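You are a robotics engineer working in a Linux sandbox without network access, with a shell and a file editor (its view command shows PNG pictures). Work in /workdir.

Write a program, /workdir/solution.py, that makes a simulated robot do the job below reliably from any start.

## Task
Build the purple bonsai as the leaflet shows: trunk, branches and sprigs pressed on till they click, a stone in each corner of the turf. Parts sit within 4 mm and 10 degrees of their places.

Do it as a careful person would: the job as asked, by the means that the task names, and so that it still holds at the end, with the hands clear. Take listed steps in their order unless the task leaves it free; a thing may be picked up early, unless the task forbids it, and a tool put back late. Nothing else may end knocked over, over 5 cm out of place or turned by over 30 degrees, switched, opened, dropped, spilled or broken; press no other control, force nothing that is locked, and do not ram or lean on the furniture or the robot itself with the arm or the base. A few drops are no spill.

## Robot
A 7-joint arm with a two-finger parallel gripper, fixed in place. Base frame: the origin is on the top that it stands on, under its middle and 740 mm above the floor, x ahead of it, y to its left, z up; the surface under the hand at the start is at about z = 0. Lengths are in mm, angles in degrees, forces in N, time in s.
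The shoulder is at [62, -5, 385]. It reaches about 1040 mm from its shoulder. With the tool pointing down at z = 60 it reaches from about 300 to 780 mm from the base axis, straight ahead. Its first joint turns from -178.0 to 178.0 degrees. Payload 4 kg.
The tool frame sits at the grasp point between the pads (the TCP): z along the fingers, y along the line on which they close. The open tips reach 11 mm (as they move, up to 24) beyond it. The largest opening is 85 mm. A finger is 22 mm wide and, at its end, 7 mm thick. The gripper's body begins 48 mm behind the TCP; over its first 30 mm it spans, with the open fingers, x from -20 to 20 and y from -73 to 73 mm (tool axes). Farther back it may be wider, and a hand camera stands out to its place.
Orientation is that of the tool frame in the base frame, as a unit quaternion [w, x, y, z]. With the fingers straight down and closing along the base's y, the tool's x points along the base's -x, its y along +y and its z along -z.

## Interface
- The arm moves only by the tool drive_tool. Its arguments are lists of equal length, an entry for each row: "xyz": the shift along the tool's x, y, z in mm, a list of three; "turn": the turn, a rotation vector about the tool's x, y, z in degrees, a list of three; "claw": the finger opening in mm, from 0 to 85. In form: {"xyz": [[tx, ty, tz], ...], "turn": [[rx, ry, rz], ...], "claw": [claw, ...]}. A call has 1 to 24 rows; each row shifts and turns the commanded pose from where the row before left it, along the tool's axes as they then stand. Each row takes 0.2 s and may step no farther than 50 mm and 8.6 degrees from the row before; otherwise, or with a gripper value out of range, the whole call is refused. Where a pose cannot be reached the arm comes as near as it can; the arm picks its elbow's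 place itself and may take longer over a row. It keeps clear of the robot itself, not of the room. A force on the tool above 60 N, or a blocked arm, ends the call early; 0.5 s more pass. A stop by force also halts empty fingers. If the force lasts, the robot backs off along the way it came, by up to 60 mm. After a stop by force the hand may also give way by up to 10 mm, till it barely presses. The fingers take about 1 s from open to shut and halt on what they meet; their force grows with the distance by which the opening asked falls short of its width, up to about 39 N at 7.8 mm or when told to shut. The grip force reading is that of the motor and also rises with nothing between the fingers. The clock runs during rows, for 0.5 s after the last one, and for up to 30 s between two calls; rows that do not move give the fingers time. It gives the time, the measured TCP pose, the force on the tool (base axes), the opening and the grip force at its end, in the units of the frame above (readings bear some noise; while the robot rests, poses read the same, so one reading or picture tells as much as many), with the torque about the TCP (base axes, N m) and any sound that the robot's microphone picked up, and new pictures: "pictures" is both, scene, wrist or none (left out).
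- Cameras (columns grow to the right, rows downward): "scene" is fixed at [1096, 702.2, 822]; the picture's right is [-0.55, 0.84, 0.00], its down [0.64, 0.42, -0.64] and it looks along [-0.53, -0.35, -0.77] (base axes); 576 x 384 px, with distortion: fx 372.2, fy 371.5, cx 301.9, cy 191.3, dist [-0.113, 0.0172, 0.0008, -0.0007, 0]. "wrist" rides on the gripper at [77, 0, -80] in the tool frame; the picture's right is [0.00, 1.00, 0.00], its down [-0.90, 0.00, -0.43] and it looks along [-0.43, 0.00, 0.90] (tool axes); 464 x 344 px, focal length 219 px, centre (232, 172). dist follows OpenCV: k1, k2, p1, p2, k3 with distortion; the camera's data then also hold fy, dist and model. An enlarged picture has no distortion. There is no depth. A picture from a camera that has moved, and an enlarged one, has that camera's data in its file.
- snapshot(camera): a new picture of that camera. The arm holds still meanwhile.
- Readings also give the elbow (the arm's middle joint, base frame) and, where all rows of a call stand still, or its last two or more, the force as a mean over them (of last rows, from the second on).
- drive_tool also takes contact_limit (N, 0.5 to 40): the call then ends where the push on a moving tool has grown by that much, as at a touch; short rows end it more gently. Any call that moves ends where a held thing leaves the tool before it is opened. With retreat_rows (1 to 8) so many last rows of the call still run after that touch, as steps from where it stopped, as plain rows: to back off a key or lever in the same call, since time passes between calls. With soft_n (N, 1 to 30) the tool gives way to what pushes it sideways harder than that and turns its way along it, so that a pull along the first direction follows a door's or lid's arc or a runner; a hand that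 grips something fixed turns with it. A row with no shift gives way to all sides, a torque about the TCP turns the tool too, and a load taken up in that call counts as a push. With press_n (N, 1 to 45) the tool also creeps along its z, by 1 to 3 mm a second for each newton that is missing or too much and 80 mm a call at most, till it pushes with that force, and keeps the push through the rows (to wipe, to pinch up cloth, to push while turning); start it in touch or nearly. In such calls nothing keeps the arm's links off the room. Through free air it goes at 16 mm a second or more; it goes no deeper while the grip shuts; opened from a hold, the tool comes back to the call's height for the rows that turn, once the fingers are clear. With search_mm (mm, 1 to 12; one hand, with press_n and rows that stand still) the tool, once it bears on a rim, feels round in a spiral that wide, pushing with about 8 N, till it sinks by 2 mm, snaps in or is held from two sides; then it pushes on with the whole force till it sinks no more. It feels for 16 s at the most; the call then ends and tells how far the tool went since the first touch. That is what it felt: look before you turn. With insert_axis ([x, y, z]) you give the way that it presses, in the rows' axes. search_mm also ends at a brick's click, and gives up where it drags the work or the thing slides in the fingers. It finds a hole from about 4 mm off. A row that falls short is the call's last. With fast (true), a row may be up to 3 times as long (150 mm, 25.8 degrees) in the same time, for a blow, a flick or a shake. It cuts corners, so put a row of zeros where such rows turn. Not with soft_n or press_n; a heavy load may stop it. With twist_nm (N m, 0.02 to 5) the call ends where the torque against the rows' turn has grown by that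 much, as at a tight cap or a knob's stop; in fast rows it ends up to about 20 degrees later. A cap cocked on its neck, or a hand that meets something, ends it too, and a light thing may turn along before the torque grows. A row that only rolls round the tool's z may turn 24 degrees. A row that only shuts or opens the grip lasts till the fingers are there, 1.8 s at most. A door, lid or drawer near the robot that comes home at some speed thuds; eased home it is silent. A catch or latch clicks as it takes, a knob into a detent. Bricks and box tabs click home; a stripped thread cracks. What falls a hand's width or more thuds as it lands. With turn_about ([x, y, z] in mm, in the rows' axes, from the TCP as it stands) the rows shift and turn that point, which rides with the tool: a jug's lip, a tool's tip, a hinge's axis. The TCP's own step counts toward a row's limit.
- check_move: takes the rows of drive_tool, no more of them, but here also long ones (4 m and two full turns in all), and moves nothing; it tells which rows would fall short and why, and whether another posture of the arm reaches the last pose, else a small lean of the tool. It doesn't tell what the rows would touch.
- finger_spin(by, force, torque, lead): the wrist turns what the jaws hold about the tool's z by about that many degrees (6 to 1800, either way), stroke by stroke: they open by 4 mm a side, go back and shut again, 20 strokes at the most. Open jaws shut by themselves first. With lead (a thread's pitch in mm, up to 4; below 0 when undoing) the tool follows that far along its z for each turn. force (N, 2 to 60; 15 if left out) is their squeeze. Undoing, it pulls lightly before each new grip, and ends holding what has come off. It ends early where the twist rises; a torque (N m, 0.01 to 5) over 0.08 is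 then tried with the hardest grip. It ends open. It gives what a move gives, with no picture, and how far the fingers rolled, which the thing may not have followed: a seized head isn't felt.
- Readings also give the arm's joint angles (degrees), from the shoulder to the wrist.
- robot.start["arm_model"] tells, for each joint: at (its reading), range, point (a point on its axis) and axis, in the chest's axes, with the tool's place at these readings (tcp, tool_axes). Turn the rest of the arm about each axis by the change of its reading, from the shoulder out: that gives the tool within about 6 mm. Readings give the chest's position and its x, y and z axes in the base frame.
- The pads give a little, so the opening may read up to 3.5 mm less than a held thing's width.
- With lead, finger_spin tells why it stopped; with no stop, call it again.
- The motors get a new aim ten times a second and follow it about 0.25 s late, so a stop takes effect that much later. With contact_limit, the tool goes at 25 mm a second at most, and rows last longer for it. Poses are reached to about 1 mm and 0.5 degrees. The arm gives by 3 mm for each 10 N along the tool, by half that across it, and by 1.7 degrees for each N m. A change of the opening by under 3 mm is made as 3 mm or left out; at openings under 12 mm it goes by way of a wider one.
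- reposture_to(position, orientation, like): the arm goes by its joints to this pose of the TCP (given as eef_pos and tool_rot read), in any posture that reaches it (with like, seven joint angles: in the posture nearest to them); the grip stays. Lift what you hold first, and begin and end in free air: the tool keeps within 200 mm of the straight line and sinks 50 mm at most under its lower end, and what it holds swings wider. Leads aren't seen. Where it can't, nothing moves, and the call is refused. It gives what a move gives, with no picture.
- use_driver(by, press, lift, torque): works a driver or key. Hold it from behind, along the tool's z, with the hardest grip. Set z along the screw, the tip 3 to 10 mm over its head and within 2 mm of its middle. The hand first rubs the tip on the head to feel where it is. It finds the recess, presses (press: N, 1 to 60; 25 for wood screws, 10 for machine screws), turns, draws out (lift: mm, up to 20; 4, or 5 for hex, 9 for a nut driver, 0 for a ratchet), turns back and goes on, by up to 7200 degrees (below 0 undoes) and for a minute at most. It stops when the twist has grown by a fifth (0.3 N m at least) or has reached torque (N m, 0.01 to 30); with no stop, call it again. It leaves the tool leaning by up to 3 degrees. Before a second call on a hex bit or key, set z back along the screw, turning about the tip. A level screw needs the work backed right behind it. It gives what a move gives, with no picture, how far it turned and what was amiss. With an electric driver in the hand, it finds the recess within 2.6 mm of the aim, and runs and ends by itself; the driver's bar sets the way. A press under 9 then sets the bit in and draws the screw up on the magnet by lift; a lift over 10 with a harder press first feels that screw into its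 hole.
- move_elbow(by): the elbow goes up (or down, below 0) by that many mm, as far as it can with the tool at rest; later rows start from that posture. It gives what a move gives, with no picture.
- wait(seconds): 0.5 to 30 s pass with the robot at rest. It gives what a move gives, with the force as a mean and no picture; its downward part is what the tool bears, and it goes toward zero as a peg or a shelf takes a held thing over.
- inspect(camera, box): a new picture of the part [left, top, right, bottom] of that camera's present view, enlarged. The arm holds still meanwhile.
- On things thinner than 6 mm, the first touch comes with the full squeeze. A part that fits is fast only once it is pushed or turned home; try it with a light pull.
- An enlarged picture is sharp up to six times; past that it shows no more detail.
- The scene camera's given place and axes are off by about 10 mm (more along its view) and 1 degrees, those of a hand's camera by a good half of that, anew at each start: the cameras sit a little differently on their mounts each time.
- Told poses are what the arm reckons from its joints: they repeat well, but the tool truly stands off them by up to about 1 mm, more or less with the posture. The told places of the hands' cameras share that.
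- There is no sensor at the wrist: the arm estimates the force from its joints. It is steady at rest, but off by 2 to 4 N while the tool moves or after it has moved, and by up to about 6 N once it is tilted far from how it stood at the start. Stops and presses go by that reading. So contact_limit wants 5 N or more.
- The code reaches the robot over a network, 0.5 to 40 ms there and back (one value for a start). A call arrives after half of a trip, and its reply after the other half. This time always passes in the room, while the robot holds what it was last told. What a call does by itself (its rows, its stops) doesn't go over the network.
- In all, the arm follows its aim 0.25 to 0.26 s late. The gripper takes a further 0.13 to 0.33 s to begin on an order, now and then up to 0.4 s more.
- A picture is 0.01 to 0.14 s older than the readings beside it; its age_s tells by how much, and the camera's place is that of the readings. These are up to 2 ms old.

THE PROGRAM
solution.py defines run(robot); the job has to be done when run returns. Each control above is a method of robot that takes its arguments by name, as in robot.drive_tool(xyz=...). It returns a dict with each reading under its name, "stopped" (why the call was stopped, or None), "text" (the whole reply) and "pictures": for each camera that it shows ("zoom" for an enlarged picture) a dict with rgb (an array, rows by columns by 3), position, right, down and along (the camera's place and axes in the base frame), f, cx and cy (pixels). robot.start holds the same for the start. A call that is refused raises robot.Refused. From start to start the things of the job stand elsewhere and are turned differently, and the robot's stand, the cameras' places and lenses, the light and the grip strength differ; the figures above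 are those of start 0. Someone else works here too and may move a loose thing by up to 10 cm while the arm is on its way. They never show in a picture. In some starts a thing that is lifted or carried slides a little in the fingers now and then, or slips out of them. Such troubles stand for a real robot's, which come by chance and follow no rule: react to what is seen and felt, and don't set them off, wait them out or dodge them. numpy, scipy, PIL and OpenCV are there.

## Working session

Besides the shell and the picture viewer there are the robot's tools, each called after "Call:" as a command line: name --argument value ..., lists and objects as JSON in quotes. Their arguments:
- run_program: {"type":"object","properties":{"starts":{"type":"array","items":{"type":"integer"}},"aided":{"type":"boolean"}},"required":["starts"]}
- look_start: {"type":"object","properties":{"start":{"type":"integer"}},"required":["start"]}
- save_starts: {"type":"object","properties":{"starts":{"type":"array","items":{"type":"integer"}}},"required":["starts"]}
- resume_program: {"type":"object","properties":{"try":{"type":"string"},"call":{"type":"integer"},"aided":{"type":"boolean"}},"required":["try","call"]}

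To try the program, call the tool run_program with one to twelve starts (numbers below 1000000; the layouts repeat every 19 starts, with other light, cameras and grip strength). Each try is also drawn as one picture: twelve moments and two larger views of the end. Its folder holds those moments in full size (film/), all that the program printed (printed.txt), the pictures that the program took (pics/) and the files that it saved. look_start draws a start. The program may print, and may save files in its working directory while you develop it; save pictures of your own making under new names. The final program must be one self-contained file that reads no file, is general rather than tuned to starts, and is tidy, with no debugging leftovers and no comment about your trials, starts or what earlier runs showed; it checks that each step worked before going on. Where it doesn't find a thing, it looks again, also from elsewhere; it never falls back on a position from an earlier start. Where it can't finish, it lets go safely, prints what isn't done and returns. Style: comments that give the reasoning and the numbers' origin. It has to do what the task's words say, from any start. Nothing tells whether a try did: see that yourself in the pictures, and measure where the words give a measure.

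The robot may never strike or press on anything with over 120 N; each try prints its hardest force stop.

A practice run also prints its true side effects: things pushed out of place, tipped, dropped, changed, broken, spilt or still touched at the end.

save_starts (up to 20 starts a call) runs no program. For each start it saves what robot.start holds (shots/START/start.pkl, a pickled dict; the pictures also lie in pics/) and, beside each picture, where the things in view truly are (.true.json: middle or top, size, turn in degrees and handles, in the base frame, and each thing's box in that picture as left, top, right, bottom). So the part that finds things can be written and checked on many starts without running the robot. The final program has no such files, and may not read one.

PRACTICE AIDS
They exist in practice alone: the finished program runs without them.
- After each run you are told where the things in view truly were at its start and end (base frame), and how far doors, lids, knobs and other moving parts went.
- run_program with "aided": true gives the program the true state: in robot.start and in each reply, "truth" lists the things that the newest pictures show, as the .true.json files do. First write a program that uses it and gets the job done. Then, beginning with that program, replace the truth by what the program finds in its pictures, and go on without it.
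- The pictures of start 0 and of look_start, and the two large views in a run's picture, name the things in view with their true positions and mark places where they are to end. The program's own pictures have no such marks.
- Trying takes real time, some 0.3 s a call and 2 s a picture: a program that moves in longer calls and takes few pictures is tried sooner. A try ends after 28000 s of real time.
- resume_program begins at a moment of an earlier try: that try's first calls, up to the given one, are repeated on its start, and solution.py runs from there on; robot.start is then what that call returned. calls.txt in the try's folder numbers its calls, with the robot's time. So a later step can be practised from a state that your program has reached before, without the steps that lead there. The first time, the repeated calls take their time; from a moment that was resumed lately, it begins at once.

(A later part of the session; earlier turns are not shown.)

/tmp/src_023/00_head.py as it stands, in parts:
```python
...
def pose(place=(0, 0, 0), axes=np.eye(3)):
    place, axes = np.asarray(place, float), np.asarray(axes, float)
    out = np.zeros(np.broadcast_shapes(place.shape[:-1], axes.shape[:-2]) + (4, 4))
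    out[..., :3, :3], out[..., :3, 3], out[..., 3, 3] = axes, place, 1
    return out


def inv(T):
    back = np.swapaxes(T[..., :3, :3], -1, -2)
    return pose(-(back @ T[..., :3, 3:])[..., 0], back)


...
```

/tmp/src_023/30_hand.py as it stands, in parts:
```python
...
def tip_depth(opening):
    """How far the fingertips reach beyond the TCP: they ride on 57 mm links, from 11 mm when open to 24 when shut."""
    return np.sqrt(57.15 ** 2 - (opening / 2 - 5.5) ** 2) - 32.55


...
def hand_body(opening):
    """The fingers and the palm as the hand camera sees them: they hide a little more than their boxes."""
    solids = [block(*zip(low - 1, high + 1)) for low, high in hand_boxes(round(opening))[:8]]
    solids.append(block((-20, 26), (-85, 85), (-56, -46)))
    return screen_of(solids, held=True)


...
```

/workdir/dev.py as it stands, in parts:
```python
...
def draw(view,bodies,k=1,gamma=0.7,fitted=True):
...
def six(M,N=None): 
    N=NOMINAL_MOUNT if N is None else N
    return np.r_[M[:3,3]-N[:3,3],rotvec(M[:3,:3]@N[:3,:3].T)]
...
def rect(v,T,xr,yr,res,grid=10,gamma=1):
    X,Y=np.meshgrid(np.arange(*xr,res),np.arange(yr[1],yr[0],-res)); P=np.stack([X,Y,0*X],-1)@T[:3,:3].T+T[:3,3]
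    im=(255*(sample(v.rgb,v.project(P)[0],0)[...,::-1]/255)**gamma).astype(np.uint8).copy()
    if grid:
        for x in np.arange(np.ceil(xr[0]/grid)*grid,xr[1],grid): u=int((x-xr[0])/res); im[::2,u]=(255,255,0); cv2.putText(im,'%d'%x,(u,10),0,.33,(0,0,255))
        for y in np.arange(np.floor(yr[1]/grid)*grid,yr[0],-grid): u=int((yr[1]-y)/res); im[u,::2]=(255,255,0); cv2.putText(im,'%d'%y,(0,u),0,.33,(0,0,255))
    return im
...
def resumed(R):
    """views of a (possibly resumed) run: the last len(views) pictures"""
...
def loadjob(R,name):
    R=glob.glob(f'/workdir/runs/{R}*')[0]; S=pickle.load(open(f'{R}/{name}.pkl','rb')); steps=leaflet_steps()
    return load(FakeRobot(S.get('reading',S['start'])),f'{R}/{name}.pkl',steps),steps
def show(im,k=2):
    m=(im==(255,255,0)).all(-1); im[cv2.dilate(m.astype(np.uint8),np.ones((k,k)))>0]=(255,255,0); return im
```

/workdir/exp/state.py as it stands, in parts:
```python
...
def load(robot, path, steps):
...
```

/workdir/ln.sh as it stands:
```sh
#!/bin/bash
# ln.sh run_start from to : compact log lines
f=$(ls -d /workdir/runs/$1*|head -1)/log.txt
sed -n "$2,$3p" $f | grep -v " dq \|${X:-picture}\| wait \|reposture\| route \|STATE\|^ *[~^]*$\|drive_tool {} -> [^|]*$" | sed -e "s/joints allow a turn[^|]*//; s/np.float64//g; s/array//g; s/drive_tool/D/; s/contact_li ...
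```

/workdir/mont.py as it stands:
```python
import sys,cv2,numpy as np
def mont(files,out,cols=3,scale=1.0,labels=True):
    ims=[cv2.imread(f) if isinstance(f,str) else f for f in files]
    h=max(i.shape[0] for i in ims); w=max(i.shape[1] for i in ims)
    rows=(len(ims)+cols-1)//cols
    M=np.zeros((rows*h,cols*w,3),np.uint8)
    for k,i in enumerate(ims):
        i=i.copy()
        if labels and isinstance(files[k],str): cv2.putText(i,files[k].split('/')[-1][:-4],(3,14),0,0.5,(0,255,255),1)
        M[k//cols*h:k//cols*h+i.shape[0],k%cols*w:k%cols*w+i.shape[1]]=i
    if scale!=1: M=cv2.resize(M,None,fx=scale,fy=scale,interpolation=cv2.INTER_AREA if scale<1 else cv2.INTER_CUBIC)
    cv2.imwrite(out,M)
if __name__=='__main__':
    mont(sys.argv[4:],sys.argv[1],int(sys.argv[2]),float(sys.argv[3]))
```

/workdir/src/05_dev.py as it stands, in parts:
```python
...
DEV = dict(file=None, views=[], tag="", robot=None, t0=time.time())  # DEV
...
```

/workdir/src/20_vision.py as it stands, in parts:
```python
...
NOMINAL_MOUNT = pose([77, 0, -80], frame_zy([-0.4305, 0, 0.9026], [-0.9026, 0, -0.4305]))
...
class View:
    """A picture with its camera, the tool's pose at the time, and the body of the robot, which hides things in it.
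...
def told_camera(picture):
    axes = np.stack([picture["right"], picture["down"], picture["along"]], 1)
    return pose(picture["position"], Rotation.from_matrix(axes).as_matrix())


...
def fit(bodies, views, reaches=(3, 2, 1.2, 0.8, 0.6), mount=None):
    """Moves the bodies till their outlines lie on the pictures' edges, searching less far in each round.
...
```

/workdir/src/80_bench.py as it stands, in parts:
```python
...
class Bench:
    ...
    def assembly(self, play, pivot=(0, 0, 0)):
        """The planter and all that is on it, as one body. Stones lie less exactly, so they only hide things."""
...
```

```bash
cd /workdir && W=190 ./ln.sh 024_start0 581 935
```

```text
 418 ===== trunk
 419 ranks [4.2]
 431 trunk [((1.56), (0.62), ([882., 372., 47.])), ((1.42), (0.48), ([883., 375., 45.]))]
 431 stock [('trunk', 882, 372, 47, 91)] 14
 431 located match 0.66 476
 431 truth [884.0, 372.0, 45.0] -109.0 91 err [-0.8 0.3 0.8] az -109 tilt 91
 431 pick 48 seat 622 both 30 best 4.1
 435 grip 1451 cost 4.1 width 21.0 z in part [-0.4 -0.6 -0.7] at [ 2.4 49.6 106.8] z [ 0.7 -0. -0.7]
 436 sharpened 0.2 0.2 match 0.64 727
 436 truth [884.0, 372.0, 45.0] -109.0 91 err [-0.9 0.4 0.7] az -109 tilt 91
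 438 D {'cl': 7} -> t531 [867.7, 382.9, 77.4] F[-0.5, -0.9, 1.2] w31.5 
 443 D {'cl': 25} -> t536 [868.0, 383.2, 117.6] F[0.1, 0.4, 0.5] w20.6 
 444 in hand tries 1 score 0.63
 444 in hand [-0.3 -1.4 0.4] [ 1. -0.3 0.1] match 0.63 208
 444 truth [885.0, 372.0, 85.0] -109.0 91 err [-1.4 0.9 0.3] az -108 tilt 91
 445 watch [ 1.9 -0.1 -0. ] 0.0 match 1.00 37
 445 bring [1.1] 0
 455 in hand tries 29 score 0.43
 455 in hand [ 0.1 -0.2 -0.3] [0.4 0.6 0.3] match 0.45 211
 455 truth [529.0, 224.0, 193.0] 179.0 1 err [-0.6 -0.4 0.6] az 179 tilt 1
 459 line up: held [-0.1 0. 0.5] [ 0.5 -0. 0.6] match 0.55 [133 120] target [-0.2 -0.4 -0. ] match 0.01 [1 0] pic 80
 459 truth [529.0, 223.0, 178.0] 179.0 0 err [-0.4 0.2 0.4] az 179 tilt 0
 464 D {'cl': 6} -> t555 [527.0, 189.4, 172.4] F[-0.4, -0.3, -1.3] w20.6 | stopped in row 16
 464 touch at [-0.1 0.2 1.9]
 467 presses [1.2 1.2 1.2 1.2] 37
 472 D {'cl': 10} -> t570 [529.0, 251.9, 259.8] F[0.7, 0.3, 0.6] w13.6 
 475 D {'press_n': 8, } -> t573 [530.2, 252.8, 259.6] F[-1.5, 0.3, 7.6] w4.9 
 475 pressed 8 -0.2
 476 D {'press_n': 14, } -> t574 [530.2, 252.9, 258.5] F[-3.3, 0.9, 14.1] w4.9 | heard: snap
 476 pressed 14 -1.3
 491 check [-0.2 0.2 -0.4] [ 0. 0. -0.2] match 0.50 0.94 base [-0.1 0.6 0.1]
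 491 truth [529.0, 223.0, 153.0] 179.0 0 err [-0.6 0.6 -0.2] az 180 tilt 0
 491 ===== long branch
 491 ranks [21.7]
 502 long branch [((1.78), (0.81), ([884., 226., 50.])), ((0.71), (0.15), ([874., 222., 58.])), ((0.64), (0.21), ([890., 226., 50.])), ((0.53), (0.11), ([881., 228., 53.]))]
 502 stock [('long ', 884, 226, 50, 2)] 13
 502 located match 0.81 461
 502 truth [885.0, 226.0, 50.0] -174.0 2 err [-0.4 -0.4 -0.4] az 6 tilt 2
 502 pick 14 seat 3 both 0 best inf
 502 detour 10.0 14 125
 506 grip 0 cost 10.0 width 21.0 z in part [ 0.5 -0. -0.9] at [-9.2 0. 30.9] z [ 0.5 0.1 -0.9]
 507 sharpened 0.5 0.4 match 0.84 841
 507 truth [885.0, 226.0, 50.0] -174.0 2 err [-0.8 -0.9 -0.4] az 6 tilt 2
 510 D {'cl': 7} -> t622 [827.2, 220.2, 45.5] F[-0.3, 1.0, 1.0] w32.9 
 515 D {'cl': 25} -> t627 [827.9, 219.8, 85.4] F[-0.1, 0.9, -0.3] w20.6 
 516 in hand tries 1 score 0.83
 516 in hand [-0.5 0.4 0.4] [-0.1 0.4 -0.1] match 0.85 368
 516 truth [885.0, 226.0, 90.0] -174.0 1 err [-0.6 -1.2 -1. ] az 6 tilt 1
 516 bring [7.2 7.4 7.4 7.7] 63
 527 D {'cl': 6} -> t637 [426.8, 427.6, 35.0] F[0.9, -0.8, 2.3] w20.6 | stopped in row 15
 528 laid down at [-0. 0.8 -0.6] [426. 426.1 2.9] [ 0.2 -0.1 1. ] tilt 16
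 530 ranks [5.7]
 537 long branch [((1.83), (0.88), ([474., 397., 27.])), ((1.71), (0.76), ([473., 397., 28.])), ((0.64), (0.17), ([460., 406., 47.])), ((0.56), (0.17), ([472., 401., 18.]))]
 537 stock [('long ', 474, 397, 27, 17)] 13
 537 located match 0.88 472
 537 truth [475.0, 398.0, 25.0] 146.0 16 err [-1.5 -1.3 0.9] az -34 tilt 17
 537 pick 61 seat 3 both 2 best 1.8
 542 grip 140 cost 1.8 width 21.0 z in part [-0.3 0. -1. ] at [ 4.8 -0. 32.8] z [-0.5 0.2 -0.9]
 543 sharpened 0.5 0.4 match 0.78 822
 543 truth [475.0, 398.0, 25.0] 146.0 16 err [-1.5 -1.2 0.7] az -34 tilt 16
 545 D {'cl': 7} -> t667 [438.1, 421.2, 33.6] F[0.4, 0.6, -1.8] w33.6 
 549 D {'cl': 25} -> t672 [438.7, 421.3, 74.2] F[1.5, 0.8, -2.6] w20.6 
 550 in hand tries 1 score 0.68
 550 in hand [ 0.2 0.4 -0. ] [-0.3 0.1 -0.1] match 0.69 454
 550 truth [476.0, 398.0, 66.0] 147.0 16 err [-2.1 -1.3 0.1] az -34 tilt 16
 551 watch [ 1.8 -0.4 -0. ] 0.0 match 0.52 259
 551 bring [3.9] 0
 556 in hand tries 1 score 0.64
 556 in hand [0. 0.3 0.1] [-0.2 0. -0.3] match 0.65 456
 556 truth [619.0, 239.0, 203.0] 180.0 0 err [-1.5 -0.9 -0. ] az -0 tilt 0
 558 line up: held [-0.2 -0.8 0.1] [ 1. -0.2 0. ] match 0.64 [211 104] target [-0.8 1.1 -0.6] match 0.65 [12 30] pic 94
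 558 truth [618.0, 238.0, 184.0] 179.0 0 err [-0.5 -0.5 -0.6] az -1 tilt 1
 562 D {'cl': 6} -> t683 [573.8, 241.0, 169.9] F[0.3, 0.7, 0.2] w20.6 | stopped in row 8
 562 touch at [ 0.4 0.2 11.8]
 563 D {'press_n': 7, } -> t684 [573.9, 241.1, 169.9] F[-1.0, -1.0, 6.9] w20.6 
 563 pushed to [ 0.5 0.3 11.8]
 568 D {'cl': 6} -> t689 [572.7, 240.8, 170.0] F[2.1, -0.2, -0.5] w20.6 | stopped in row 7
 568 touch at [-0.7 -0. 11.9]
 570 D {'press_n': 7, } -> t690 [572.7, 239.9, 162.5] F[3.5, 1.0, 1.1] w20.6 
 570 pushed to [-0.7 -0.9 4.4]
 574 D {'press_n': 9, } -> t693 [572.8, 240.2, 160.5] F[0.8, -1.0, 10.0] w20.6 
 574 pressed 9 -1.8
 575 D {'press_n': 13, } -> t694 [572.9, 240.2, 160.4] F[-0.5, -2.1, 13.4] w20.6 
 575 pressed 13 -1.9
 577 D {'press_n': 17, } -> t695 [573.1, 240.3, 160.3] F[-1.5, -2.7, 16.7] w20.6 
 577 pressed 17 -2.0
 579 D {'press_n': 22, } -> t697 [573.3, 240.1, 159.1] F[-3.3, -3.1, 22.4] w20.6 | heard: snap
 579 pressed 22 -3.2
 595 check [0. 0.6 0.1] [0.1 0.1 0. ] match 0.71 0.59 base [-0.1 0.9 0.1]
 595 truth [618.0, 239.0, 163.0] 180.0 0 err [-0.7 -0.3 -0.1] az -0 tilt 0
 595 ===== short branch
 596 ranks [1.8]
 607 short branch [((1.7), (0.77), ([599., 396., 26.])), ((1.13), (0.25), ([598., 398., 31.]))]
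 607 stock [('short', 599, 396, 26, 18)] 12
 607 located match 0.77 461
 607 truth [598.0, 395.0, 26.0] -100.0 17 err [-0.1 1.7 -0.6] az -100 tilt 17
 607 pick 33 seat 16 both 7 best 1.6
 610 grip 140 cost 1.6 width 21.0 z in part [ 0. 0. -1.] at [ 0. 0. 33.4] z [ 0.1 0.3 -1. ]
 611 sharpened 0.1 0.2 match 0.75 810
 611 truth [598.0, 395.0, 26.0] -100.0 17 err [-0.3 1.7 -0.4] az -100 tilt 17
 613 D {'cl': 7} -> t741 [604.8, 434.3, 35.0] F[-0.6, 0.0, -2.4] w32.5 
 618 D {'cl': 25} -> t746 [605.3, 434.6, 75.2] F[0.0, -0.8, -1.5] w20.6 
 619 in hand tries 1 score 0.70
 619 in hand [ 0.3 0.1 -0.4] [0.1 0.2 0. ] match 0.71 411
 619 truth [599.0, 396.0, 66.0] -100.0 17 err [-1. 0.5 -0.1] az -100 tilt 17
 620 watch [ 2.8 -0.3 0. ] 0.3 match 0.51 370
 620 bring [4.2] 0
 639 in hand tries 1 score 0.75
 639 in hand [0. 0.1 0.2] [-0.1 0.1 -0.1] match 0.75 412
 639 truth [449.0, 240.0, 222.0] 180.0 0 err [-0.2 1.2 -0.2] az 179 tilt 0
 641 line up: held [-0.4 0.2 0. ] [-0.2 -0.3 -0.1] match 0.75 [278 8] target [ 1.1 -0.1 -0. ] match 0.42 [ 0 68] pic 104
 641 truth [448.0, 240.0, 203.0] 180.0 0 err [ 0.1 0.5 -0.4] az 180 tilt 1
 645 D {'cl': 6} -> t771 [488.6, 240.6, 189.6] F[-0.7, 0.5, -1.3] w20.6 | stopped in row 8
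 645 touch at [ 0.1 0.7 10.4]
 646 D {'press_n': 7, } -> t772 [488.5, 240.7, 180.7] F[-0.5, 0.2, 3.8] w20.6 
 646 pushed to [-0. 0.8 1.5]
 649 D {'press_n': 9, } -> t775 [488.6, 240.9, 180.4] F[-2.7, 0.4, 8.6] w20.6 
 649 pressed 9 -0.2
 651 D {'press_n': 13, } -> t776 [488.6, 240.9, 180.3] F[-4.4, -0.5, 14.4] w20.6 
 651 pressed 13 -0.3
 653 D {'press_n': 17, } -> t777 [488.3, 240.8, 179.2] F[-5.6, -0.7, 17.2] w20.6 | heard: snap
 653 pressed 17 -1.4
 668 check [ 0.1 -0.4 0.2] [-0.1 -0. -0.1] match 0.61 0.64 base [0.2 0.1 0. ]
 668 truth [448.0, 241.0, 182.0] 180.0 0 err [ 0.1 0.2 -0.1] az 179 tilt 0
 668 ===== forked branch
 668 ranks [20.7]
```

```bash
cd /workdir && W=190 ./ln.sh 024_start0 1050 1295 | grep -v "stock\|located\|sharpened"
```

```text
 767 forked branch [((1.55), (0.64), ([667., 92., 27.])), ((0.94), (0.22), ([665., 95., 33.]))]
 767 truth [669.0, 92.0, 26.0] 178.0 22 err [-0.6 0.5 -0. ] az -94 tilt 22
 767 pick 8 seat 8 both 6 best 1.9
 771 grip 113 cost 1.9 width 21.0 z in part [ 0.3 0. -1. ] at [-4.8 0. 32.8] z [-0.1 0.1 -1. ]
 772 truth [669.0, 92.0, 26.0] 178.0 22 err [-0.4 0.3 0. ] az -94 tilt 22
 775 D {'cl': 7} -> t928 [670.6, 129.6, 35.6] F[0.4, 0.3, 0.7] w32.9 
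 780 D {'cl': 25} -> t932 [670.4, 129.4, 76.7] F[-0.3, 0.4, -1.1] w20.6 
 781 in hand tries 1 score 0.73
 781 in hand [-0. 0.2 -0.3] [-0.8 1.5 -0.4] match 0.74 123
 781 truth [669.0, 92.0, 65.0] 179.0 22 err [-0.4 -0.5 -0.1] az -93 tilt 23
 782 watch [5.9 1.1 0.1] 0.2 match 0.52 602
 783 follow planter [(([523.3, 240.9, -0.5]), (0.6277777777777778))]
 807 follow planter [(([519.1, 240.7, -0.2]), (0.6634036144578314)), (([519.1, 240.7, 0.1]), (0.6566265060240963))]
 807 bring [4.8] 0
 819 in hand tries 1 score 0.71
 819 in hand [-0.2 0. 0.3] [0.1 0. 0.1] match 0.72 120
 819 truth [532.0, 165.0, 243.0] 180.0 1 err [-0.7 -0.4 -0.2] az -91 tilt 0
 822 line up: held [-0.4 -0.8 0.5] [ 1.6 -1.5 -0.1] match 0.63 [51 40] target [ 0.3 -0.3 0.3] match 0.64 [121 103] pic 125
 822 truth [532.0, 165.0, 225.0] 180.0 1 err [-0.9 -0.5 -0.6] az -91 tilt 2
 825 D {'cl': 6} -> t970 [532.0, 203.5, 209.5] F[0.0, 0.1, -0.6] w20.6 | stopped in row 9
 825 touch at [0.6 0.1 9.7]
 827 D {'press_n': 7, } -> t971 [531.8, 203.5, 201.9] F[0.9, -0.9, 3.9] w20.6 
 827 pushed to [0.4 0.1 2.1]
 831 D {'press_n': 9, } -> t974 [531.9, 203.5, 200.5] F[0.2, -1.9, 8.2] w20.6 
 831 pressed 9 -1.4
 833 D {'press_n': 13, } -> t975 [532.0, 202.8, 199.8] F[-0.9, -2.8, 13.5] w20.6 | heard: snap
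 833 pressed 13 -2.1
 847 check [-0.3 0.1 0.3] [-0.1 -0.4 0.1] match 0.62 0.71 base [ 0.3 0.3 -0.1]
 847 truth [533.0, 164.0, 203.0] 180.0 0 err [-1.2 0.5 0.1] az -90 tilt 0
 847 ===== sprig 1 on the forked branch
 847 ranks [60. 2.7 1.8 2.8 20.7 1.3 3.7 2.5 5.3 2. ]
 853 truth [220.0, 317.0, 44.0] 180.0 0 err [-1.6 -0.4 0.1] az -20 tilt 0
 853 pick 293 seat 480 both 293 best 1.1
 856 grip 330 cost 1.1 width 42.0 z in part [-0. -0.5 -0.9] at [ 0. 4.2 50.3] z [-0.2 -0.5 -0.9]
 858 truth [220.0, 317.0, 44.0] 180.0 0 err [-1.1 -0.6 0.1] az -20 tilt 0
 860 D {'cl': 7} -> t1010 [220.7, 320.4, 64.7] F[2.9, 0.4, 1.9] w56.7 
 866 D {'cl': 25} -> t1016 [220.5, 320.0, 104.6] F[1.5, -0.2, 1.8] w42.0 
 867 in hand tries 1 score 0.99
 867 in hand [-0.2 0.7 -0.2] [44.7 0.8 78.2] match 1.00 34
 867 truth [220.0, 317.0, 84.0] 178.0 0 err [-1.2 -1.6 -0.3] az -111 tilt 1
 868 watch [6.5 1.3 0.1] 0.2 match 0.56 788
 868 follow planter [(([524.2, 240.9, -0.1]), (0.7064220183486238))]
 882 follow planter [(([519. , 240.5, -0. ]), (0.6265697290152016)), (([519.1, 240.4, 0. ]), (0.633289124668435))]
 882 bring [0.4 0.4 0.4 0.5] 11
 888 in hand tries 1 score 0.91
 888 in hand [ 0. -0.2 -0.2] [0. 0.1 0. ] match 0.91 34
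 888 truth [531.0, 124.0, 281.0] 3.0 0 err [0.1 1.9 0. ] az 74 tilt 0
 890 line up: held [ 1.1 0.3 -1.2] [-0.9 0.7 -0.1] match 0.99 [62 20] target [ 0.7 0.2 -0. ] match 0.75 [74 41] pic 138
 890 truth [531.0, 124.0, 260.0] 3.0 0 err [-0. 0.1 0.3] az 75 tilt 1
 895 D {'cl': 6} -> t1039 [531.0, 122.8, 269.3] F[-1.9, 0.6, -1.0] w42.0 | stopped in row 8
 895 touch at [0.5 0.1 9.1]
 897 D {'press_n': 7, } -> t1040 [530.5, 122.8, 260.6] F[-2.1, -0.5, 7.2] w42.0 
 897 pushed to [0. 0.1 0.4]
 901 D {'press_n': 9, } -> t1042 [530.5, 122.7, 260.5] F[-2.4, -0.7, 9.0] w42.0 
 901 pressed 9 -0.1
 903 D {'press_n': 13, } -> t1044 [530.7, 122.4, 259.8] F[-5.9, -2.6, 13.7] w42.0 | heard: snap
 903 pressed 13 -0.8
 910 ===== sprig 2 on the forked branch
 911 ranks [60. 2.4 2. 2.6 20.7 3.2 2.5 3.4 1.8]
 921 truth [76.0, 444.0, 21.0] -176.0 90 err [-0.5 -0.1 0.3] az -177 tilt 90
 921 pick 40 seat 528 both 16 best 2.2
 928 grip 161 cost 2.2 width 42.0 z in part [-0.2 -0.9 -0.3] at [ 4.2 15.7 47.3] z [-0.3 -0.3 -0.9]
 929 truth [76.0, 444.0, 21.0] -176.0 90 err [-0.8 -0.1 0.4] az -176 tilt 90
 931 D {'cl': 7} -> t1086 [79.3, 461.4, 36.8] F[2.3, 0.3, 1.3] w56.3 
 935 D {'cl': 25} -> t1092 [78.9, 462.2, 76.8] F[2.3, 1.1, -0.3] w31.1 
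 937 in hand tries 1 score 0.99
 937 in hand [-0. 0.4 0.2] [101.4 0.5 27.1] match 1.00 41
 937 truth [75.0, 444.0, 60.0] -176.0 90 err [-0.6 0.2 0.1] az -176 tilt 90
 937 watch [7. 1.3 0.1] 0.1 match 0.58 782
 938 follow planter [(([524.6, 241.4, 0. ]), (0.6737089201877934))]
 952 follow planter [(([519.1, 240.3, 0. ]), (0.6129905277401895)), (([518.9, 240.2, -0.1]), (0.6131436314363143))]
 952 Traceback (most recent call last):
```

```bash
cd /workdir && for s in 0 1 4; do echo "# $s"; awk '/===== trunk/{exit} {print}' runs/024_start$s/log.txt | grep -A1 " grip \| in hand \[\|line up\|check " | grep "grip \|truth" | awk '{ if ($2=="grip") printf "\n g%s w%s: ", $3,$7; else printf "(%s%s%s y%s t%s mine %s) ", $3,$4,$5,$6,$7,$(NF-2)}'; echo; done; grep -n "STONE_CORNERS" -A8 src/39_limbs.py | head -30
```

```text
# 0

 g6 w27.0: ([378.0,359.0,50.0] y-33.0 t0 mine -33) ([594.0,273.0,110.0] y179.0 t1 mine 179) ([593.0,273.0,79.0] y-180.0 t1 mine -180) ([594.0,272.0,66.0] y171.0 t0 mine 176) 
 g6 w27.0: ([510.0,390.0,50.0] y-35.0 t0 mine -38) ([594.0,205.0,110.0] y-178.0 t0 mine -179) ([593.0,205.0,78.0] y-179.0 t1 mine -177) ([594.0,203.0,66.0] y167.0 t0 mine 169) 
 g53 w35.0: 
 g0 w33.0: ([598.0,206.0,106.0] y171.0 t0 mine 171) 
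 g33 w27.0: ([475.0,113.0,50.0] y49.0 t0 mine 50) ([594.0,206.0,112.0] y179.0 t2 mine -180) ([593.0,206.0,79.0] y179.0 t3 mine 179) ([594.0,204.0,66.0] y177.0 t0 mine 179) 
 g13 w27.0: ([563.0,132.0,50.0] y49.0 t0 mine 48) ([445.0,274.0,110.0] y180.0 t0 mine 178) ([445.0,274.0,77.0] y-179.0 t1 mine -180) ([447.0,274.0,66.0] y177.0 t0 mine 178) 
 g36 w27.0: ([630.0,113.0,49.0] y-122.0 t0 mine -121) ([446.0,206.0,108.0] y179.0 t1 mine 180) ([446.0,206.0,76.0] y179.0 t1 mine 179) ([446.0,206.0,66.0] y176.0 t0 mine 177) 
# 1

 g36 w27.0: ([502.0,381.0,50.0] y-133.0 t0 mine -133) ([599.0,271.0,111.0] y-178.0 t2 mine -178) ([597.0,270.0,79.0] y-178.0 t1 mine -178) ([600.0,270.0,66.0] y173.0 t0 mine 175) 
 g36 w27.0: ([358.0,325.0,50.0] y-63.0 t0 mine -62) ([600.0,202.0,110.0] y-179.0 t1 mine -179) ([600.0,202.0,78.0] y-178.0 t1 mine -179) ([602.0,202.0,66.0] y172.0 t0 mine 174) 
 g53 w35.0: 
 g4 w33.0: ([603.0,204.0,106.0] y175.0 t0 mine 176) 
 g51 w35.0: ([403.0,111.0,50.0] y-3.0 t0 mine -1) ([601.0,201.0,110.0] y179.0 t0 mine -178) ([601.0,201.0,77.0] y179.0 t1 mine -177) ([603.0,202.0,66.0] y-179.0 t0 mine -179) 
 g24 w35.0: ([489.0,120.0,50.0] y29.0 t0 mine 30) ([451.0,267.0,110.0] y-179.0 t1 mine -178) ([451.0,267.0,78.0] y-180.0 t2 mine -178) ([452.0,267.0,66.0] y180.0 t0 mine -179) 
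 g6 w27.0: ([595.0,98.0,50.0] y118.0 t0 mine 118) ([453.0,198.0,110.0] y-178.0 t3 mine -177) ([453.0,198.0,78.0] y-179.0 t3 mine -179) ([453.0,195.0,66.0] y177.0 t0 mine 178) 
# 4

 g36 w27.0: ([447.0,360.0,50.0] y-110.0 t2 mine -109) ([594.0,274.0,110.0] y179.0 t2 mine 180) ([593.0,273.0,78.0] y179.0 t2 mine -179) ([593.0,273.0,66.0] y176.0 t0 mine 177) 
 g36 w27.0: ([531.0,350.0,50.0] y-105.0 t1 mine -106) ([594.0,206.0,110.0] y179.0 t3 mine -176) ([593.0,205.0,77.0] y175.0 t3 mine -179) ([593.0,205.0,66.0] y170.0 t0 mine 171) 
 g53 w35.0: 
 g2 w33.0: ([594.0,207.0,106.0] y169.0 t0 mine 168) 
 g36 w27.0: ([660.0,389.0,50.0] y-134.0 t2 mine -132) ([593.0,206.0,110.0] y178.0 t3 mine -178) ([593.0,206.0,77.0] y176.0 t3 mine 177) ([594.0,204.0,66.0] y176.0 t0 mine 176) 
 g6 w27.0: ([576.0,98.0,49.0] y-67.0 t1 mine -66) ([446.0,274.0,110.0] y179.0 t2 mine -180) ([446.0,274.0,78.0] y179.0 t2 mine 180) ([447.0,271.0,66.0] y172.0 t0 mine 174) 
 g36 w27.0: ([499.0,392.0,50.0] y-152.0 t1 mine -153) ([445.0,206.0,109.0] y-179.0 t1 mine -179) ([445.0,206.0,77.0] y180.0 t1 mine 180) ([446.0,205.0,66.0] y165.0 t0 mine 169) 
43:STONE_CORNERS = 0.1 * np.array([
44-    (61,-102,6), (-60,-99,11), (108,-68,12), (-107,67,14), (-103,-63,22), (148,86,51), (107,-117,52), (-145,82,55),
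45-    (144,-82,55), (170,43,55), (-55,-130,56), (103,110,57), (-100,104,61), (-100,-103,61), (-162,0,67),
46-    (-176,-17,100), (-163,-50,100), (-140,79,100), (118,121,100), (153,92,100), (156,-95,100), (174,56,100),
47-    (177,-57,100), (182,-18,100), (-169,0,138), (0,131,140), (-165,-41,142), (168,-42,144), (-106,-114,146),
48-    (56,135,146), (-56,-135,147), (147,85,147), (107,118,148), (107,-117,148), (150,-88,150), (-57,90,176),
49-    (108,68,188), (-135,-24,190), (0,111,191), (61,101,192), (-110,-70,193), (110,-70,193), (-62,-103,196),
50-    (62,-103,196), (-73,0,214), (52,41,218), (53,-42,222), (-53,-42,223)])
51-
```

```bash
cd /workdir && cat dev.py tmp/v1.py; grep -n "def calibrate_scene" -A22 src/70_find.py; grep -n "def find_in_hand" -B14 -A36 src/72_find_parts.py
```

```text
# offline helpers
import sys,os,glob,pickle,json,time
src=''.join(open(f).read() for f in sorted(glob.glob('/workdir/src/*.py')))
exec(compile(src,'src','exec'),globals())
from mont import mont
np.set_printoptions(precision=2,suppress=True,linewidth=170)
def logview(p,mount=None,bias=0):
    if p['cam']=='scene': return View(p,Body(Shape([]),np.eye(4)))
    tool=shifted(told_camera(p)@inv(NOMINAL_MOUNT),-np.asarray(bias))
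    return View(p,hand_body(p['grip']),tool,NOMINAL_MOUNT if mount is None else mount)
def draw(view,bodies,k=1,gamma=0.7,fitted=True):
    keep=view.pose,view.tool
    if fitted and hasattr(view,'fitted'):
        if not view.fixed: view.tool=view.fitted@inv(view.pose)@view.tool
        view.pose=view.fitted
    im=(255*(view.rgb[...,::-1]/255)**gamma).astype(np.uint8)
    im=cv2.resize(im,None,fx=k,fy=k,interpolation=cv2.INTER_CUBIC)
    o=outline(view,bodies,3)
    if o is not None:
        for u in view.project(o['point'])[0]:
            u=(u+.5)*k-.5; im[int(round(u[1])),int(round(u[0]))]=(255,255,0)
            if k>1: im[int(round(u[1])),int(round(u[0]))-1]=(255,255,0)
    view.pose,view.tool=keep
    return im
def six(M,N=None): 
    N=NOMINAL_MOUNT if N is None else N
    return np.r_[M[:3,3]-N[:3,3],rotvec(M[:3,:3]@N[:3,:3].T)]
def baviews(R,tags):
    ba=pickle.load(open('/workdir/tmp/ba.pkl','rb'))[R]
    L=[p for p in pickle.load(open(f'/workdir/runs/{R}/log.pkl','rb')) if p['cam']=='wrist']
    V=[]
    for p,C in zip(L,ba['cams']):
        if p['tag'] in tags: V.append(View(p,hand_body(p['grip']),C@inv(ba['mount']),ba['mount']))
    return V
def shapefit(make,theta,sigma,sets,reaches,extra=None,hand=hand_body,view_play=ARM_PLAY,verbose=True):
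    """sets: list of (body,views[,others]); joint GN over theta, body poses, view jitter + dilation"""
    theta=np.array(theta,float); t0=theta.copy(); nt=len(theta); sigma=np.broadcast_to(sigma,theta.shape)
    allv=[v for s in sets for v in s[1]]; cam0={id(v):(v.pose,v.tool) for v in allv}; jit={id(v):np.zeros(7) for v in allv}
    for reach in reaches:
        shape=make(theta); alts=[make(theta+0.05*np.eye(nt)[k]) for k in range(nt)]
        N=nt+6*len(sets)+7*len(allv); H=np.zeros((N,N)); g=np.zeros(N)
        H[range(nt),range(nt)]=sigma**-2.; g[:nt]=(t0-theta)/sigma**2
        if extra:
            e0=extra(theta); E=np.array([(extra(theta+0.05*np.eye(nt)[k])-e0)/0.05 for k in range(nt)]).T; H[:nt,:nt]+=E.T@E; g[:nt]-=E.T@e0
        c=nt+6*len(sets); errs=[]
        for si,s in enumerate(sets):
            b=s[0]; b.shape=shape; sl=slice(nt+6*si,nt+6*si+6); H[sl,sl]+=np.diag(b.play**-2.)
            for v in s[1]:
                pl=np.r_[view_play,0.4]; H[c:c+7,c:c+7]+=np.diag(pl**-2.); g[c:c+7]-=jit[id(v)]/pl**2
                o=measure_outline(v,[b]+(list(s[2]) if len(s)>2 else []),reach)
                if o is not None:
                    o={k:x[o['body']==0] for k,x in o.items()}; T=b.placed(v); eye=apply(inv(T),v.pose[:3,3]); n=len(o['offset'])
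                    def pts(sh):
                        P=[p[1] for p in sh.pieces(eye)]; st=np.cumsum([0]+[len(p) for p in P])[o['piece']]; P=np.vstack(P)
                        return P[st+o['corners'][:,0]]*(1-o['share'][:,None])+P[st+o['corners'][:,1]]*o['share'][:,None]
                    if n:
                        p0=pts(shape); pull=o['pull']@T[:3,:3]; J=np.zeros((n,N))
                        for k in range(nt): J[:,k]=np.sum((pts(alts[k])-p0)*pull,1)/0.05
                        J[:,sl]=twist_rows(o,slice(None),T[:3,3],v.tool[:3,:3] if b.held else np.eye(3))
                        if not b.held: J[:,c:c+6]=-twist_rows(o,slice(None),v.pose[:3,3])
                        J[:,c+6]=1; e=o['offset']-jit[id(v)][6]; wd=np.maximum(.3*reach*o['scale'],.5); w=o['clear']/(1+(e/wd)**2)**2/np.maximum(wd,1)**2
                        H+=J.T@(J*w[:,None]); g+=J.T@(w*e); errs+=list((e/o['scale'])[o['clear']>.5])
                c+=7
        d=np.linalg.solve(H,g); theta+=d[:nt]; c=nt+6*len(sets)
        for si,s in enumerate(sets):
            s[0].pose=nudged(s[0].pose,d[nt+6*si:nt+6*si+6])
            for v in s[1]:
                jit[id(v)]+=d[c:c+7]; c+=7; C,Tl=cam0[id(v)]; v.pose=nudged(C,jit[id(v)])
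                if Tl is not None: v.tool=v.pose@inv(C)@Tl
    if verbose: print('median err mm',np.median(np.abs(errs)),len(errs),'dil',np.mean([j[6] for j in jit.values()]),'jit',np.std([j[:6] for j in jit.values()],0))
    for s in sets: s[0].shape=make(theta)
    return theta,np.sqrt(np.diag(np.linalg.inv(H)))[:nt]
def rect(v,T,xr,yr,res,grid=10,gamma=1):
    X,Y=np.meshgrid(np.arange(*xr,res),np.arange(yr[1],yr[0],-res)); P=np.stack([X,Y,0*X],-1)@T[:3,:3].T+T[:3,3]
    im=(255*(sample(v.rgb,v.project(P)[0],0)[...,::-1]/255)**gamma).astype(np.uint8).copy()
    if grid:
        for x in np.arange(np.ceil(xr[0]/grid)*grid,xr[1],grid): u=int((x-xr[0])/res); im[::2,u]=(255,255,0); cv2.putText(im,'%d'%x,(u,10),0,.33,(0,0,255))
        for y in np.arange(np.floor(yr[1]/grid)*grid,yr[0],-grid): u=int((yr[1]-y)/res); im[u,::2]=(255,255,0); cv2.putText(im,'%d'%y,(0,u),0,.33,(0,0,255))
    return im
def tri(views,pix):
    A=np.zeros((3,3)); b=np.zeros(3)
    for v,u in zip(views,pix):
        r=v.rays(np.array(u,float)); P=np.eye(3)-np.outer(r,r); A+=P; b+=P@v.pose[:3,3]
    X=np.linalg.solve(A,b); return X,[round(float(norm(v.project(X)[0]-u)),1) for v,u in zip(views,pix)]
def lines(im,view,pts,col=(0,255,255),closed=True,k=1):
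    uv,z=view.project(np.array(pts,float))
    if (z>5).all(): cv2.polylines(im,[np.round(((uv+.5)*k-.5)*16).astype(np.int32)],closed,col,1,cv2.LINE_AA,4)

class FakeRobot:
    def __init__(s,start): s.start=start
def start_arm(n): return Arm(FakeRobot(pickle.load(open(f'/workdir/shots/{n}/start.pkl','rb'))))
KIN=start_arm(0).kin
def truth(n):
    T={}
    for f in glob.glob(f'/workdir/shots/*/pics/*.true.json'):
        if int(f.split('/')[3])%19==n%19:
            for t in json.load(open(f))['things']: T[(t['name'],tuple(t['centre']))]=t
    return list(T.values())
def runviews(R,mount=None,only=None):
    R=glob.glob(f'/workdir/runs/{R}*')[0] if not R.startswith('/') else R
    M=pickle.load(open(R+'/views.pkl','rb')); F=sorted([f for f in glob.glob(R+'/pics/*.png') if int(os.path.basename(f).split('_')[0])>0],key=lambda f:int(os.path.basename(f).split('_')[0])); V=[]
    for k,(m,f) in enumerate(zip(M,F)):
        if only is not None and k+1 not in only: V.append(None); continue
        p=dict(m,rgb=cv2.imread(f)[...,::-1])
        if m['tool'] is None: v=View(p,robot_body(KIN,m['q'],m['opening']),m['arm_tool']); v.pose=m['pose']
        else: v=View(p,hand_body(m['opening']),m['tool'],inv(m['tool'])@m['pose'] if mount is None else mount)
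        v.tag=m['tag']; v.number=k+1; v.meta=m; V.append(v)
    return V
SURV={0:'010_start0',3:'010_start3',6:'010_start6',9:'009_start9',10:'010_start10',12:'010_start12',16:'010_start16',18:'010_start18'}
def survey(n,R=None):
    R='/workdir/runs/'+(R or SURV[n]); B=pickle.load(open(R+'/bench.pkl','rb'))
    return B,runviews(R,B['mount'])
def resumed(R):
    """views of a (possibly resumed) run: the last len(views) pictures"""
    R=glob.glob(f'/workdir/runs/{R}*')[0]; M=pickle.load(open(R+'/views.pkl','rb'))
    F=sorted([f for f in glob.glob(R+'/pics/*.png') if int(os.path.basename(f).split('_')[0])>0],key=lambda f:int(os.path.basename(f).split('_')[0]))
    class L(dict):
        def __missing__(s,k):
            m=M[k-1]
            for f in F[max(k-1+len(F)-len(M)-3,0):]:
                rgb=cv2.imread(f)[...,::-1]
                if int(rgb.sum())==m['sum']: break
            else: raise KeyError(k)
            p=dict(m,rgb=rgb)
            if m['tool'] is None: v=View(p,robot_body(KIN,m['q'],m['opening']),m['arm_tool']); v.pose=m['pose']
            else: v=View(p,hand_body(m['opening']),m['tool'],inv(m['tool'])@m['pose'])
            v.tag=m['tag']; v.number=k; v.meta=m; v.file=f; s[k]=v; return v
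    V=L(); V.tags=[m['tag'] for m in M]; return V
exec(open('/workdir/exp/state.py').read(),globals())
def loadjob(R,name):
    R=glob.glob(f'/workdir/runs/{R}*')[0]; S=pickle.load(open(f'{R}/{name}.pkl','rb')); steps=leaflet_steps()
    return load(FakeRobot(S.get('reading',S['start'])),f'{R}/{name}.pkl',steps),steps
def show(im,k=2):
    m=(im==(255,255,0)).all(-1); im[cv2.dilate(m.astype(np.uint8),np.ones((k,k)))>0]=(255,255,0); return im
from dev import *
import sys
V=resumed(sys.argv[1])
ims=[]
for k in map(int,sys.argv[2:]):
    v=V[k]; im=(255*(v.rgb[...,::-1]/255)**0.7).astype(np.uint8); im=cv2.resize(im,(464,344)); cv2.putText(im,str(k)+' '+v.tag,(5,15),0,.5,(0,255,255)); ims.append(im)
n=3 if len(ims)!=4 else 2
while len(ims)%n and len(ims)>n: ims.append(0*ims[0])
cv2.imwrite('tmp/a.png',np.vstack([np.hstack(ims[k:k+n]) for k in range(0,len(ims),n)]))
94:def calibrate_scene(view, planter):
95-    """The scene camera's true pose: first by the planter's coarse place in its picture, then by its outline."""
96-    seen = climb(planter @ pose(around(np.zeros(3), 60, 15)), lambda T: probe_score(T, PLANTER_PROBES, [view]),
97-                 np.array([10, 10, 0, 0, 0, 2]))[0][0]
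98-    view.pose, view.play = shifted(view.pose, (planter - seen)[:3, 3]), np.array([15, 15, 15, 1, 1, 1])
99-    body = Body(PLANTER.shape, planter)
100-    fit([body], [view], (12, 8, 5, 3, 2, 1.2, 0.8))
101-    log("scene match", body.match)  # DEV
102-    return view.fitted if body.match > 0.4 else None
103-
104-
211-
212-
213-def presence(part, views):
214-    """From -1 to 1, how well the views show a part where it is thought to be."""
215-    if part.kind is STONE:
216-        twin = Part(STONE, part.pose, (1, 1, 0.5, 1, 1, 3))
217-        fit([twin], views)
218-        return 2 * twin.match - 0.6
219-    if part.kind is SPRIG:
220-        return np.mean([crown_votes(view, apply(part.pose, CROWN)[None])[0] for view in views])
221-    points = apply(part.pose, probes_of(part.kind)[0][1])
222-    return np.mean([open_mean(view, view.probe("black", points, 6), points) for view in views])
223-
224-
225:def find_in_hand(held, view, opening):
226-    """The pads centre a part, but it may roll between them, turn or slide. If it is not found near where it is
227-    thought to be, fits start from farther and farther off."""
228-    kind, play, pinch = held.kind, hold_play(held.kind), np.array([0, 0, tip_depth(opening) - 9])
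229-    if kind is SPRIG:
230-        held.shape = sprig_shape(min(opening / 40, 1))
231-        held.pose = pose(held.pose[:3, 3], frame_zy(held.pose[:3, 2], EY))
232-        pinch = apply(held.pose, CROWN)
233-    if kind is STONE and opening < 29:  # it has turned its narrow side to the pads
234-        across = held.pose[:3, 1] * np.sign(held.pose[1, 1])
235-        held.pose = nudged(held.pose, np.r_[0, -held.middle[1], 0, np.degrees(np.cross(across, EY))], held.middle)
236-    random, trials = np.random.default_rng(0), []
237-    for count, scatter in ((1, 0), (8, 1), (20, 2)):
238-        for six in scatter * random.normal(size=(count, 6)) * play * [1.5, 0.4, 1.5, 1.7, 1.7, 1.7]:
239-            trial = Body(held.shape, nudged(held.pose, six, pinch), max(1, scatter) * play, True, apply(inv(held.pose), pinch))
240-            fit([trial], [view], (6, 5, 4, 3, 2, 1.2, 0.8, 0.6))
241-            moved = np.r_[apply(trial.pose, trial.pivot) - pinch, rotvec(trial.pose[:3, :3] @ held.pose[:3, :3].T)] / play
242-            trials.append((trial.match * min(trial.seen / 14, 1) - 0.015 * norm(moved), trial))
243-        score, best = max(trials, key=lambda trial: trial[0])
244-        if score > (0.7 if kind is SPRIG else 0.5):
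245-            break
246-    log("   in hand tries", len(trials), "score %.2f" % score)  # DEV
247-    if score > 0.25:
248-        held.pose, held.pivot = best.pose, best.pivot
249-    held.match, held.seen = best.match, best.seen
250-    return score > 0.25
251-
252-
```

```bash
cd /workdir && sed -n 260,273p runs/024_start4/log.txt | cut -c1-200 | grep -v dq;  sed -n 268,279p runs/024_start1/log.txt | cut -c1-200 | grep -v dq; sed -n 272,283p runs/024_start0/log.txt | cut -c1-200 | grep -v dq; sed -n 150,156p runs/024_start4/log.txt | cut -c1-200
```

```text
 202 reposture_to {} -> t231 [593.0, 205.2, 161.0] F[-1.1, 1.1, 1.0] w44.5 
 202 grip 53 cost 10.9 width 35.0 z in part [-0.  0. -1.] at [ 0.  -0.  34.8] z [-0. -0. -1.]
 202 wait {'seconds': 0.5} -> t232 [593.0, 205.1, 160.9] F[-1.1, 1.1, 1.0] w44.5 
 202 picture 39 before f1138
 203 sharpened 0.1 0.5 match 0.84 266
 203    truth [593.0, 205.0, 66.0] 170.0 0 err [ 0.3  0.2 -0.1] az 170 tilt 0
 203 drive_tool {} -> t234 [593.0, 205.1, 128.3] F[0.4, 1.1, 0.9] w44.5 joints allow a turn about the tool's z of: [270.0, -150.0]
 205 drive_tool {'contact_limit': 7} -> t236 [593.0, 205.0, 90.5] F[-0.9, 1.1, 1.4] w44.5 joints allow a turn about the tool's z of: [280.0, -150.0]
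 207 drive_tool {} -> t238 [597.5, 206.6, 99.9] F[-1.0, 1.7, 10.6] w0.0 joints allow a turn about the tool's z of: [280.0, -150.0]
 208 wait {'seconds': 0.5} -> t239 [597.5, 206.6, 99.9] F[-1.0, 1.7, 10.7] w0.0 
 210 drive_tool {} -> t241 [597.5, 206.5, 100.0] F[-0.9, 1.8, -1.3] w44.5 joints allow a turn about the tool's z of: [270.0, -150.0]
 211 drive_tool {} -> t243 [593.5, 205.1, 160.5] F[-1.4, 2.2, -0.3] w44.5 joints allow a turn about the tool's z of: [270.0, -150.0]
 211 TROUBLE the fingers did not get round the stone
 208 grip 53 cost 11.0 width 35.0 z in part [-0.  0. -1.] at [ 0.  -0.  34.8] z [ 0. -0. -1.]
 209 wait {'seconds': 0.5} -> t238 [601.5, 202.4, 160.5] F[0.5, 0.7, -0.8] w43.7 
 209 picture 39 before f1119
 209 sharpened 0.4 1.3 match 0.85 265
 209    truth [602.0, 202.0, 66.0] 172.0 0 err [-0.2  0.2 -0.2] az 173 tilt 0
 210 drive_tool {} -> t239 [601.6, 202.2, 128.1] F[1.4, 0.9, 0.8] w43.7 joints allow a turn about the tool's z of: [280.0, -150.0]
 212 drive_tool {'contact_limit': 7} -> t241 [601.7, 202.0, 90.3] F[1.1, 0.9, 0.6] w43.7 joints allow a turn about the tool's z of: [280.0, -150.0]
 214 drive_tool {} -> t243 [605.7, 203.3, 100.2] F[0.0, -0.8, 14.0] w0.0 joints allow a turn about the tool's z of: [280.0, -150.0]
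 215 wait {'seconds': 0.5} -> t244 [605.7, 203.3, 100.2] F[0.1, -0.8, 14.0] w0.0 
 217 drive_tool {} -> t246 [605.4, 203.4, 99.5] F[2.7, -0.9, -2.1] w44.5 joints allow a turn about the tool's z of: [280.0, -150.0]
 218 drive_tool {} -> t248 [601.8, 201.9, 160.3] F[2.0, -0.2, 0.0] w44.5 joints allow a turn about the tool's z of: [280.0, -150.0]
 218 TROUBLE the fingers did not get round the stone
 224 grip 53 cost 11.0 width 35.0 z in part [-0.  0. -1.] at [ 0.  -0.  34.8] z [-0.  0. -1.]
 224 wait {'seconds': 0.5} -> t251 [593.7, 203.4, 161.0] F[0.9, 0.4, -0.1] w44.4 
 225 picture 39 before f1035
 225 sharpened 0.1 1.1 match 0.89 268
 225    truth [594.0, 203.0, 66.0] 167.0 0 err [-0.1  0.6  0. ] az 167 tilt 0
 225 drive_tool {} -> t253 [593.3, 203.4, 128.2] F[0.5, -0.2, 2.0] w44.4 joints allow a turn about the tool's z of: [270.0, -160.0]
 227 drive_tool {'contact_limit': 7} -> t255 [593.6, 203.3, 90.3] F[-0.8, 0.9, 0.5] w44.4 joints allow a turn about the tool's z of: [270.0, -160.0]
 229 drive_tool {} -> t256 [599.0, 205.1, 99.9] F[1.2, 0.7, 11.2] w0.0 joints allow a turn about the tool's z of: [270.0, -160.0]
 230 wait {'seconds': 0.5} -> t257 [599.0, 205.1, 99.9] F[1.2, 0.7, 10.9] w0.0 
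 232 drive_tool {} -> t259 [599.1, 204.7, 99.9] F[-0.9, 1.7, 0.0] w44.1 joints allow a turn about the tool's z of: [270.0, -160.0]
 233 drive_tool {} -> t261 [593.9, 203.4, 161.5] F[0.2, 0.2, -0.3] w44.1 joints allow a turn about the tool's z of: [270.0, -150.0]
 233 TROUBLE the fingers did not get round the stone
 127    truth [593.0, 273.0, 78.0] 179.0 2 err [ 0.1  0.3 -0.6] az -179 tilt 1
 129 drive_tool {'contact_limit': 10} -> t145 [594.1, 273.1, 90.5] F[-1.1, 1.7, 2.0] w25.0 joints allow a turn about the tool's z of: [190.0, -230.0]
 129 stone left at [ 0.5 -0.1  0.6] 4.000000000000021
 130 drive_tool {} -> t146 [594.1, 273.1, 90.5] F[-0.3, 1.6, 1.9] w32.4 joints allow a turn about the tool's z of: [190.0, -230.0]
 132 drive_tool {} -> t148 [595.8, 271.6, 161.0] F[-1.4, 0.6, 0.6] w32.4 joints allow a turn about the tool's z of: [180.0, -230.0]
 132 route 1 miss 0.0 [  39.   52.   -0.   62.   13.   69. -103.]
 135 reposture_to {} -> t153 [568.5, 325.9, 215.4] F[-0.5, 1.5, 1.1] w32.4 
```

```bash
cd /workdir && cat > tmp/x1.py <<'E'
from dev import *
V=resumed('024_start4'); print([(k+1,t) for k,t in enumerate(V.tags)][18:30])
import glob
v=View(pickle.load(open('shots/0/start.pkl','rb'))['pictures']['wrist'],hand_body(85),np.eye(4),NOMINAL_MOUNT)
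ims=[]
for w,op in ((V[22],25),(V[23],25)):
    w=copy(w); w.pose=inv(w.tool)@w.pose
    T=pose([8,0,0],np.array([[0,0,1.],[1,0,0],[0,-1,0]]))
    ims.append(rect(w,T,(-45,45),(-30,25),0.15,grid=5,gamma=.55))
cv2.imwrite('tmp/a.png',np.hstack(ims)); print(tip_depth(25))
E
python tmp/x1.py
```

```text
[(19, 'before'), (20, 'held'), (21, 'watch'), (22, 'held'), (23, 'lineup'), (24, 'lineup'), (25, 'after'), (26, 'after'), (27, 'locate'), (28, 'locate'), (29, 'before'), (30, 'held')]
24.169683532262418
```

View /workdir/tmp/a.png

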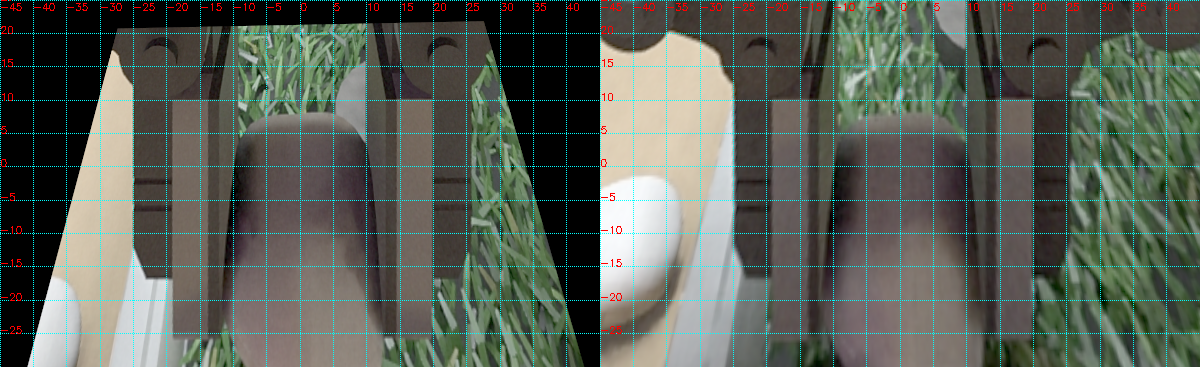

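```bash
cd /workdir && grep -n "scene match\|watch\b" runs/024_start0/log.txt | cut -c1-100 | tail -22; cat > tmp/x2.py <<'E'
from dev import *
V=resumed('024_start0'); ks=[k+1 for k,t in enumerate(V.tags) if t=='watch' and V[k+1].fixed]; print(ks)
job,steps=loadjob('024_start0','held9')
v=V[ks[-2]]; told=told_camera(job.arm.robot.start['pictures']['scene']) if 0 else told_camera(DEV['start']['pictures']['scene'])
print('cal vs told',six(v.pose,told))
b=job.assembly(None); a=show(draw(v,[b],1,fitted=False),1)
v.play=np.array([15,15,15,1,1,1.]); fit([b],[v],(8,5,3,2,1.2,.8)); print(six(v.fitted,told),b.match)
cv2.imwrite('tmp/a.png',np.hstack([a,show(draw(v,[b],1),1)]))
E
python tmp/x2.py
```

```text
547: 400 watch [ 0.   0.1 -0. ] 0.1 match 0.65 129
622: 445 picture 78 watch f1140
623: 445 watch [ 1.9 -0.1 -0. ] 0.0 match 1.00 37
777: 551 picture 92 watch f1140
778: 551 watch [ 1.8 -0.4 -0. ] 0.0 match 0.52 259
878: 620 picture 102 watch f1140
879: 620 watch [ 2.8 -0.3  0. ] 0.3 match 0.51 370
1086: 782 picture 120 watch f1140
1087: 782 watch [5.9 1.1 0.1] 0.2 match 0.52 602
1088: 783 picture 121 watch f631
1096: 789 picture 122 watch f346
1103: 806 picture 123 watch f347
1186: 867 picture 133 watch f1140
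1187: 868 watch [6.5 1.3 0.1] 0.2 match 0.56 788
1188: 868 picture 134 watch f630
1194: 873 picture 135 watch f346
1201: 882 picture 136 watch f347
1276: 937 picture 144 watch f1140
1277: 937 watch [7.  1.3 0.1] 0.1 match 0.58 782
1278: 938 picture 145 watch f630
1284: 944 picture 146 watch f347
1293: 951 picture 147 watch f346
[21, 31, 48, 58, 68, 78, 92, 102, 120, 121, 133, 134, 144, 145]
cal vs told [ 12.85 -14.53   3.29   0.41  -0.15  -0.  ]
[-1.89 -9.31 -2.75 -0.07 -0.52  0.32] 0.6356687898089172
```

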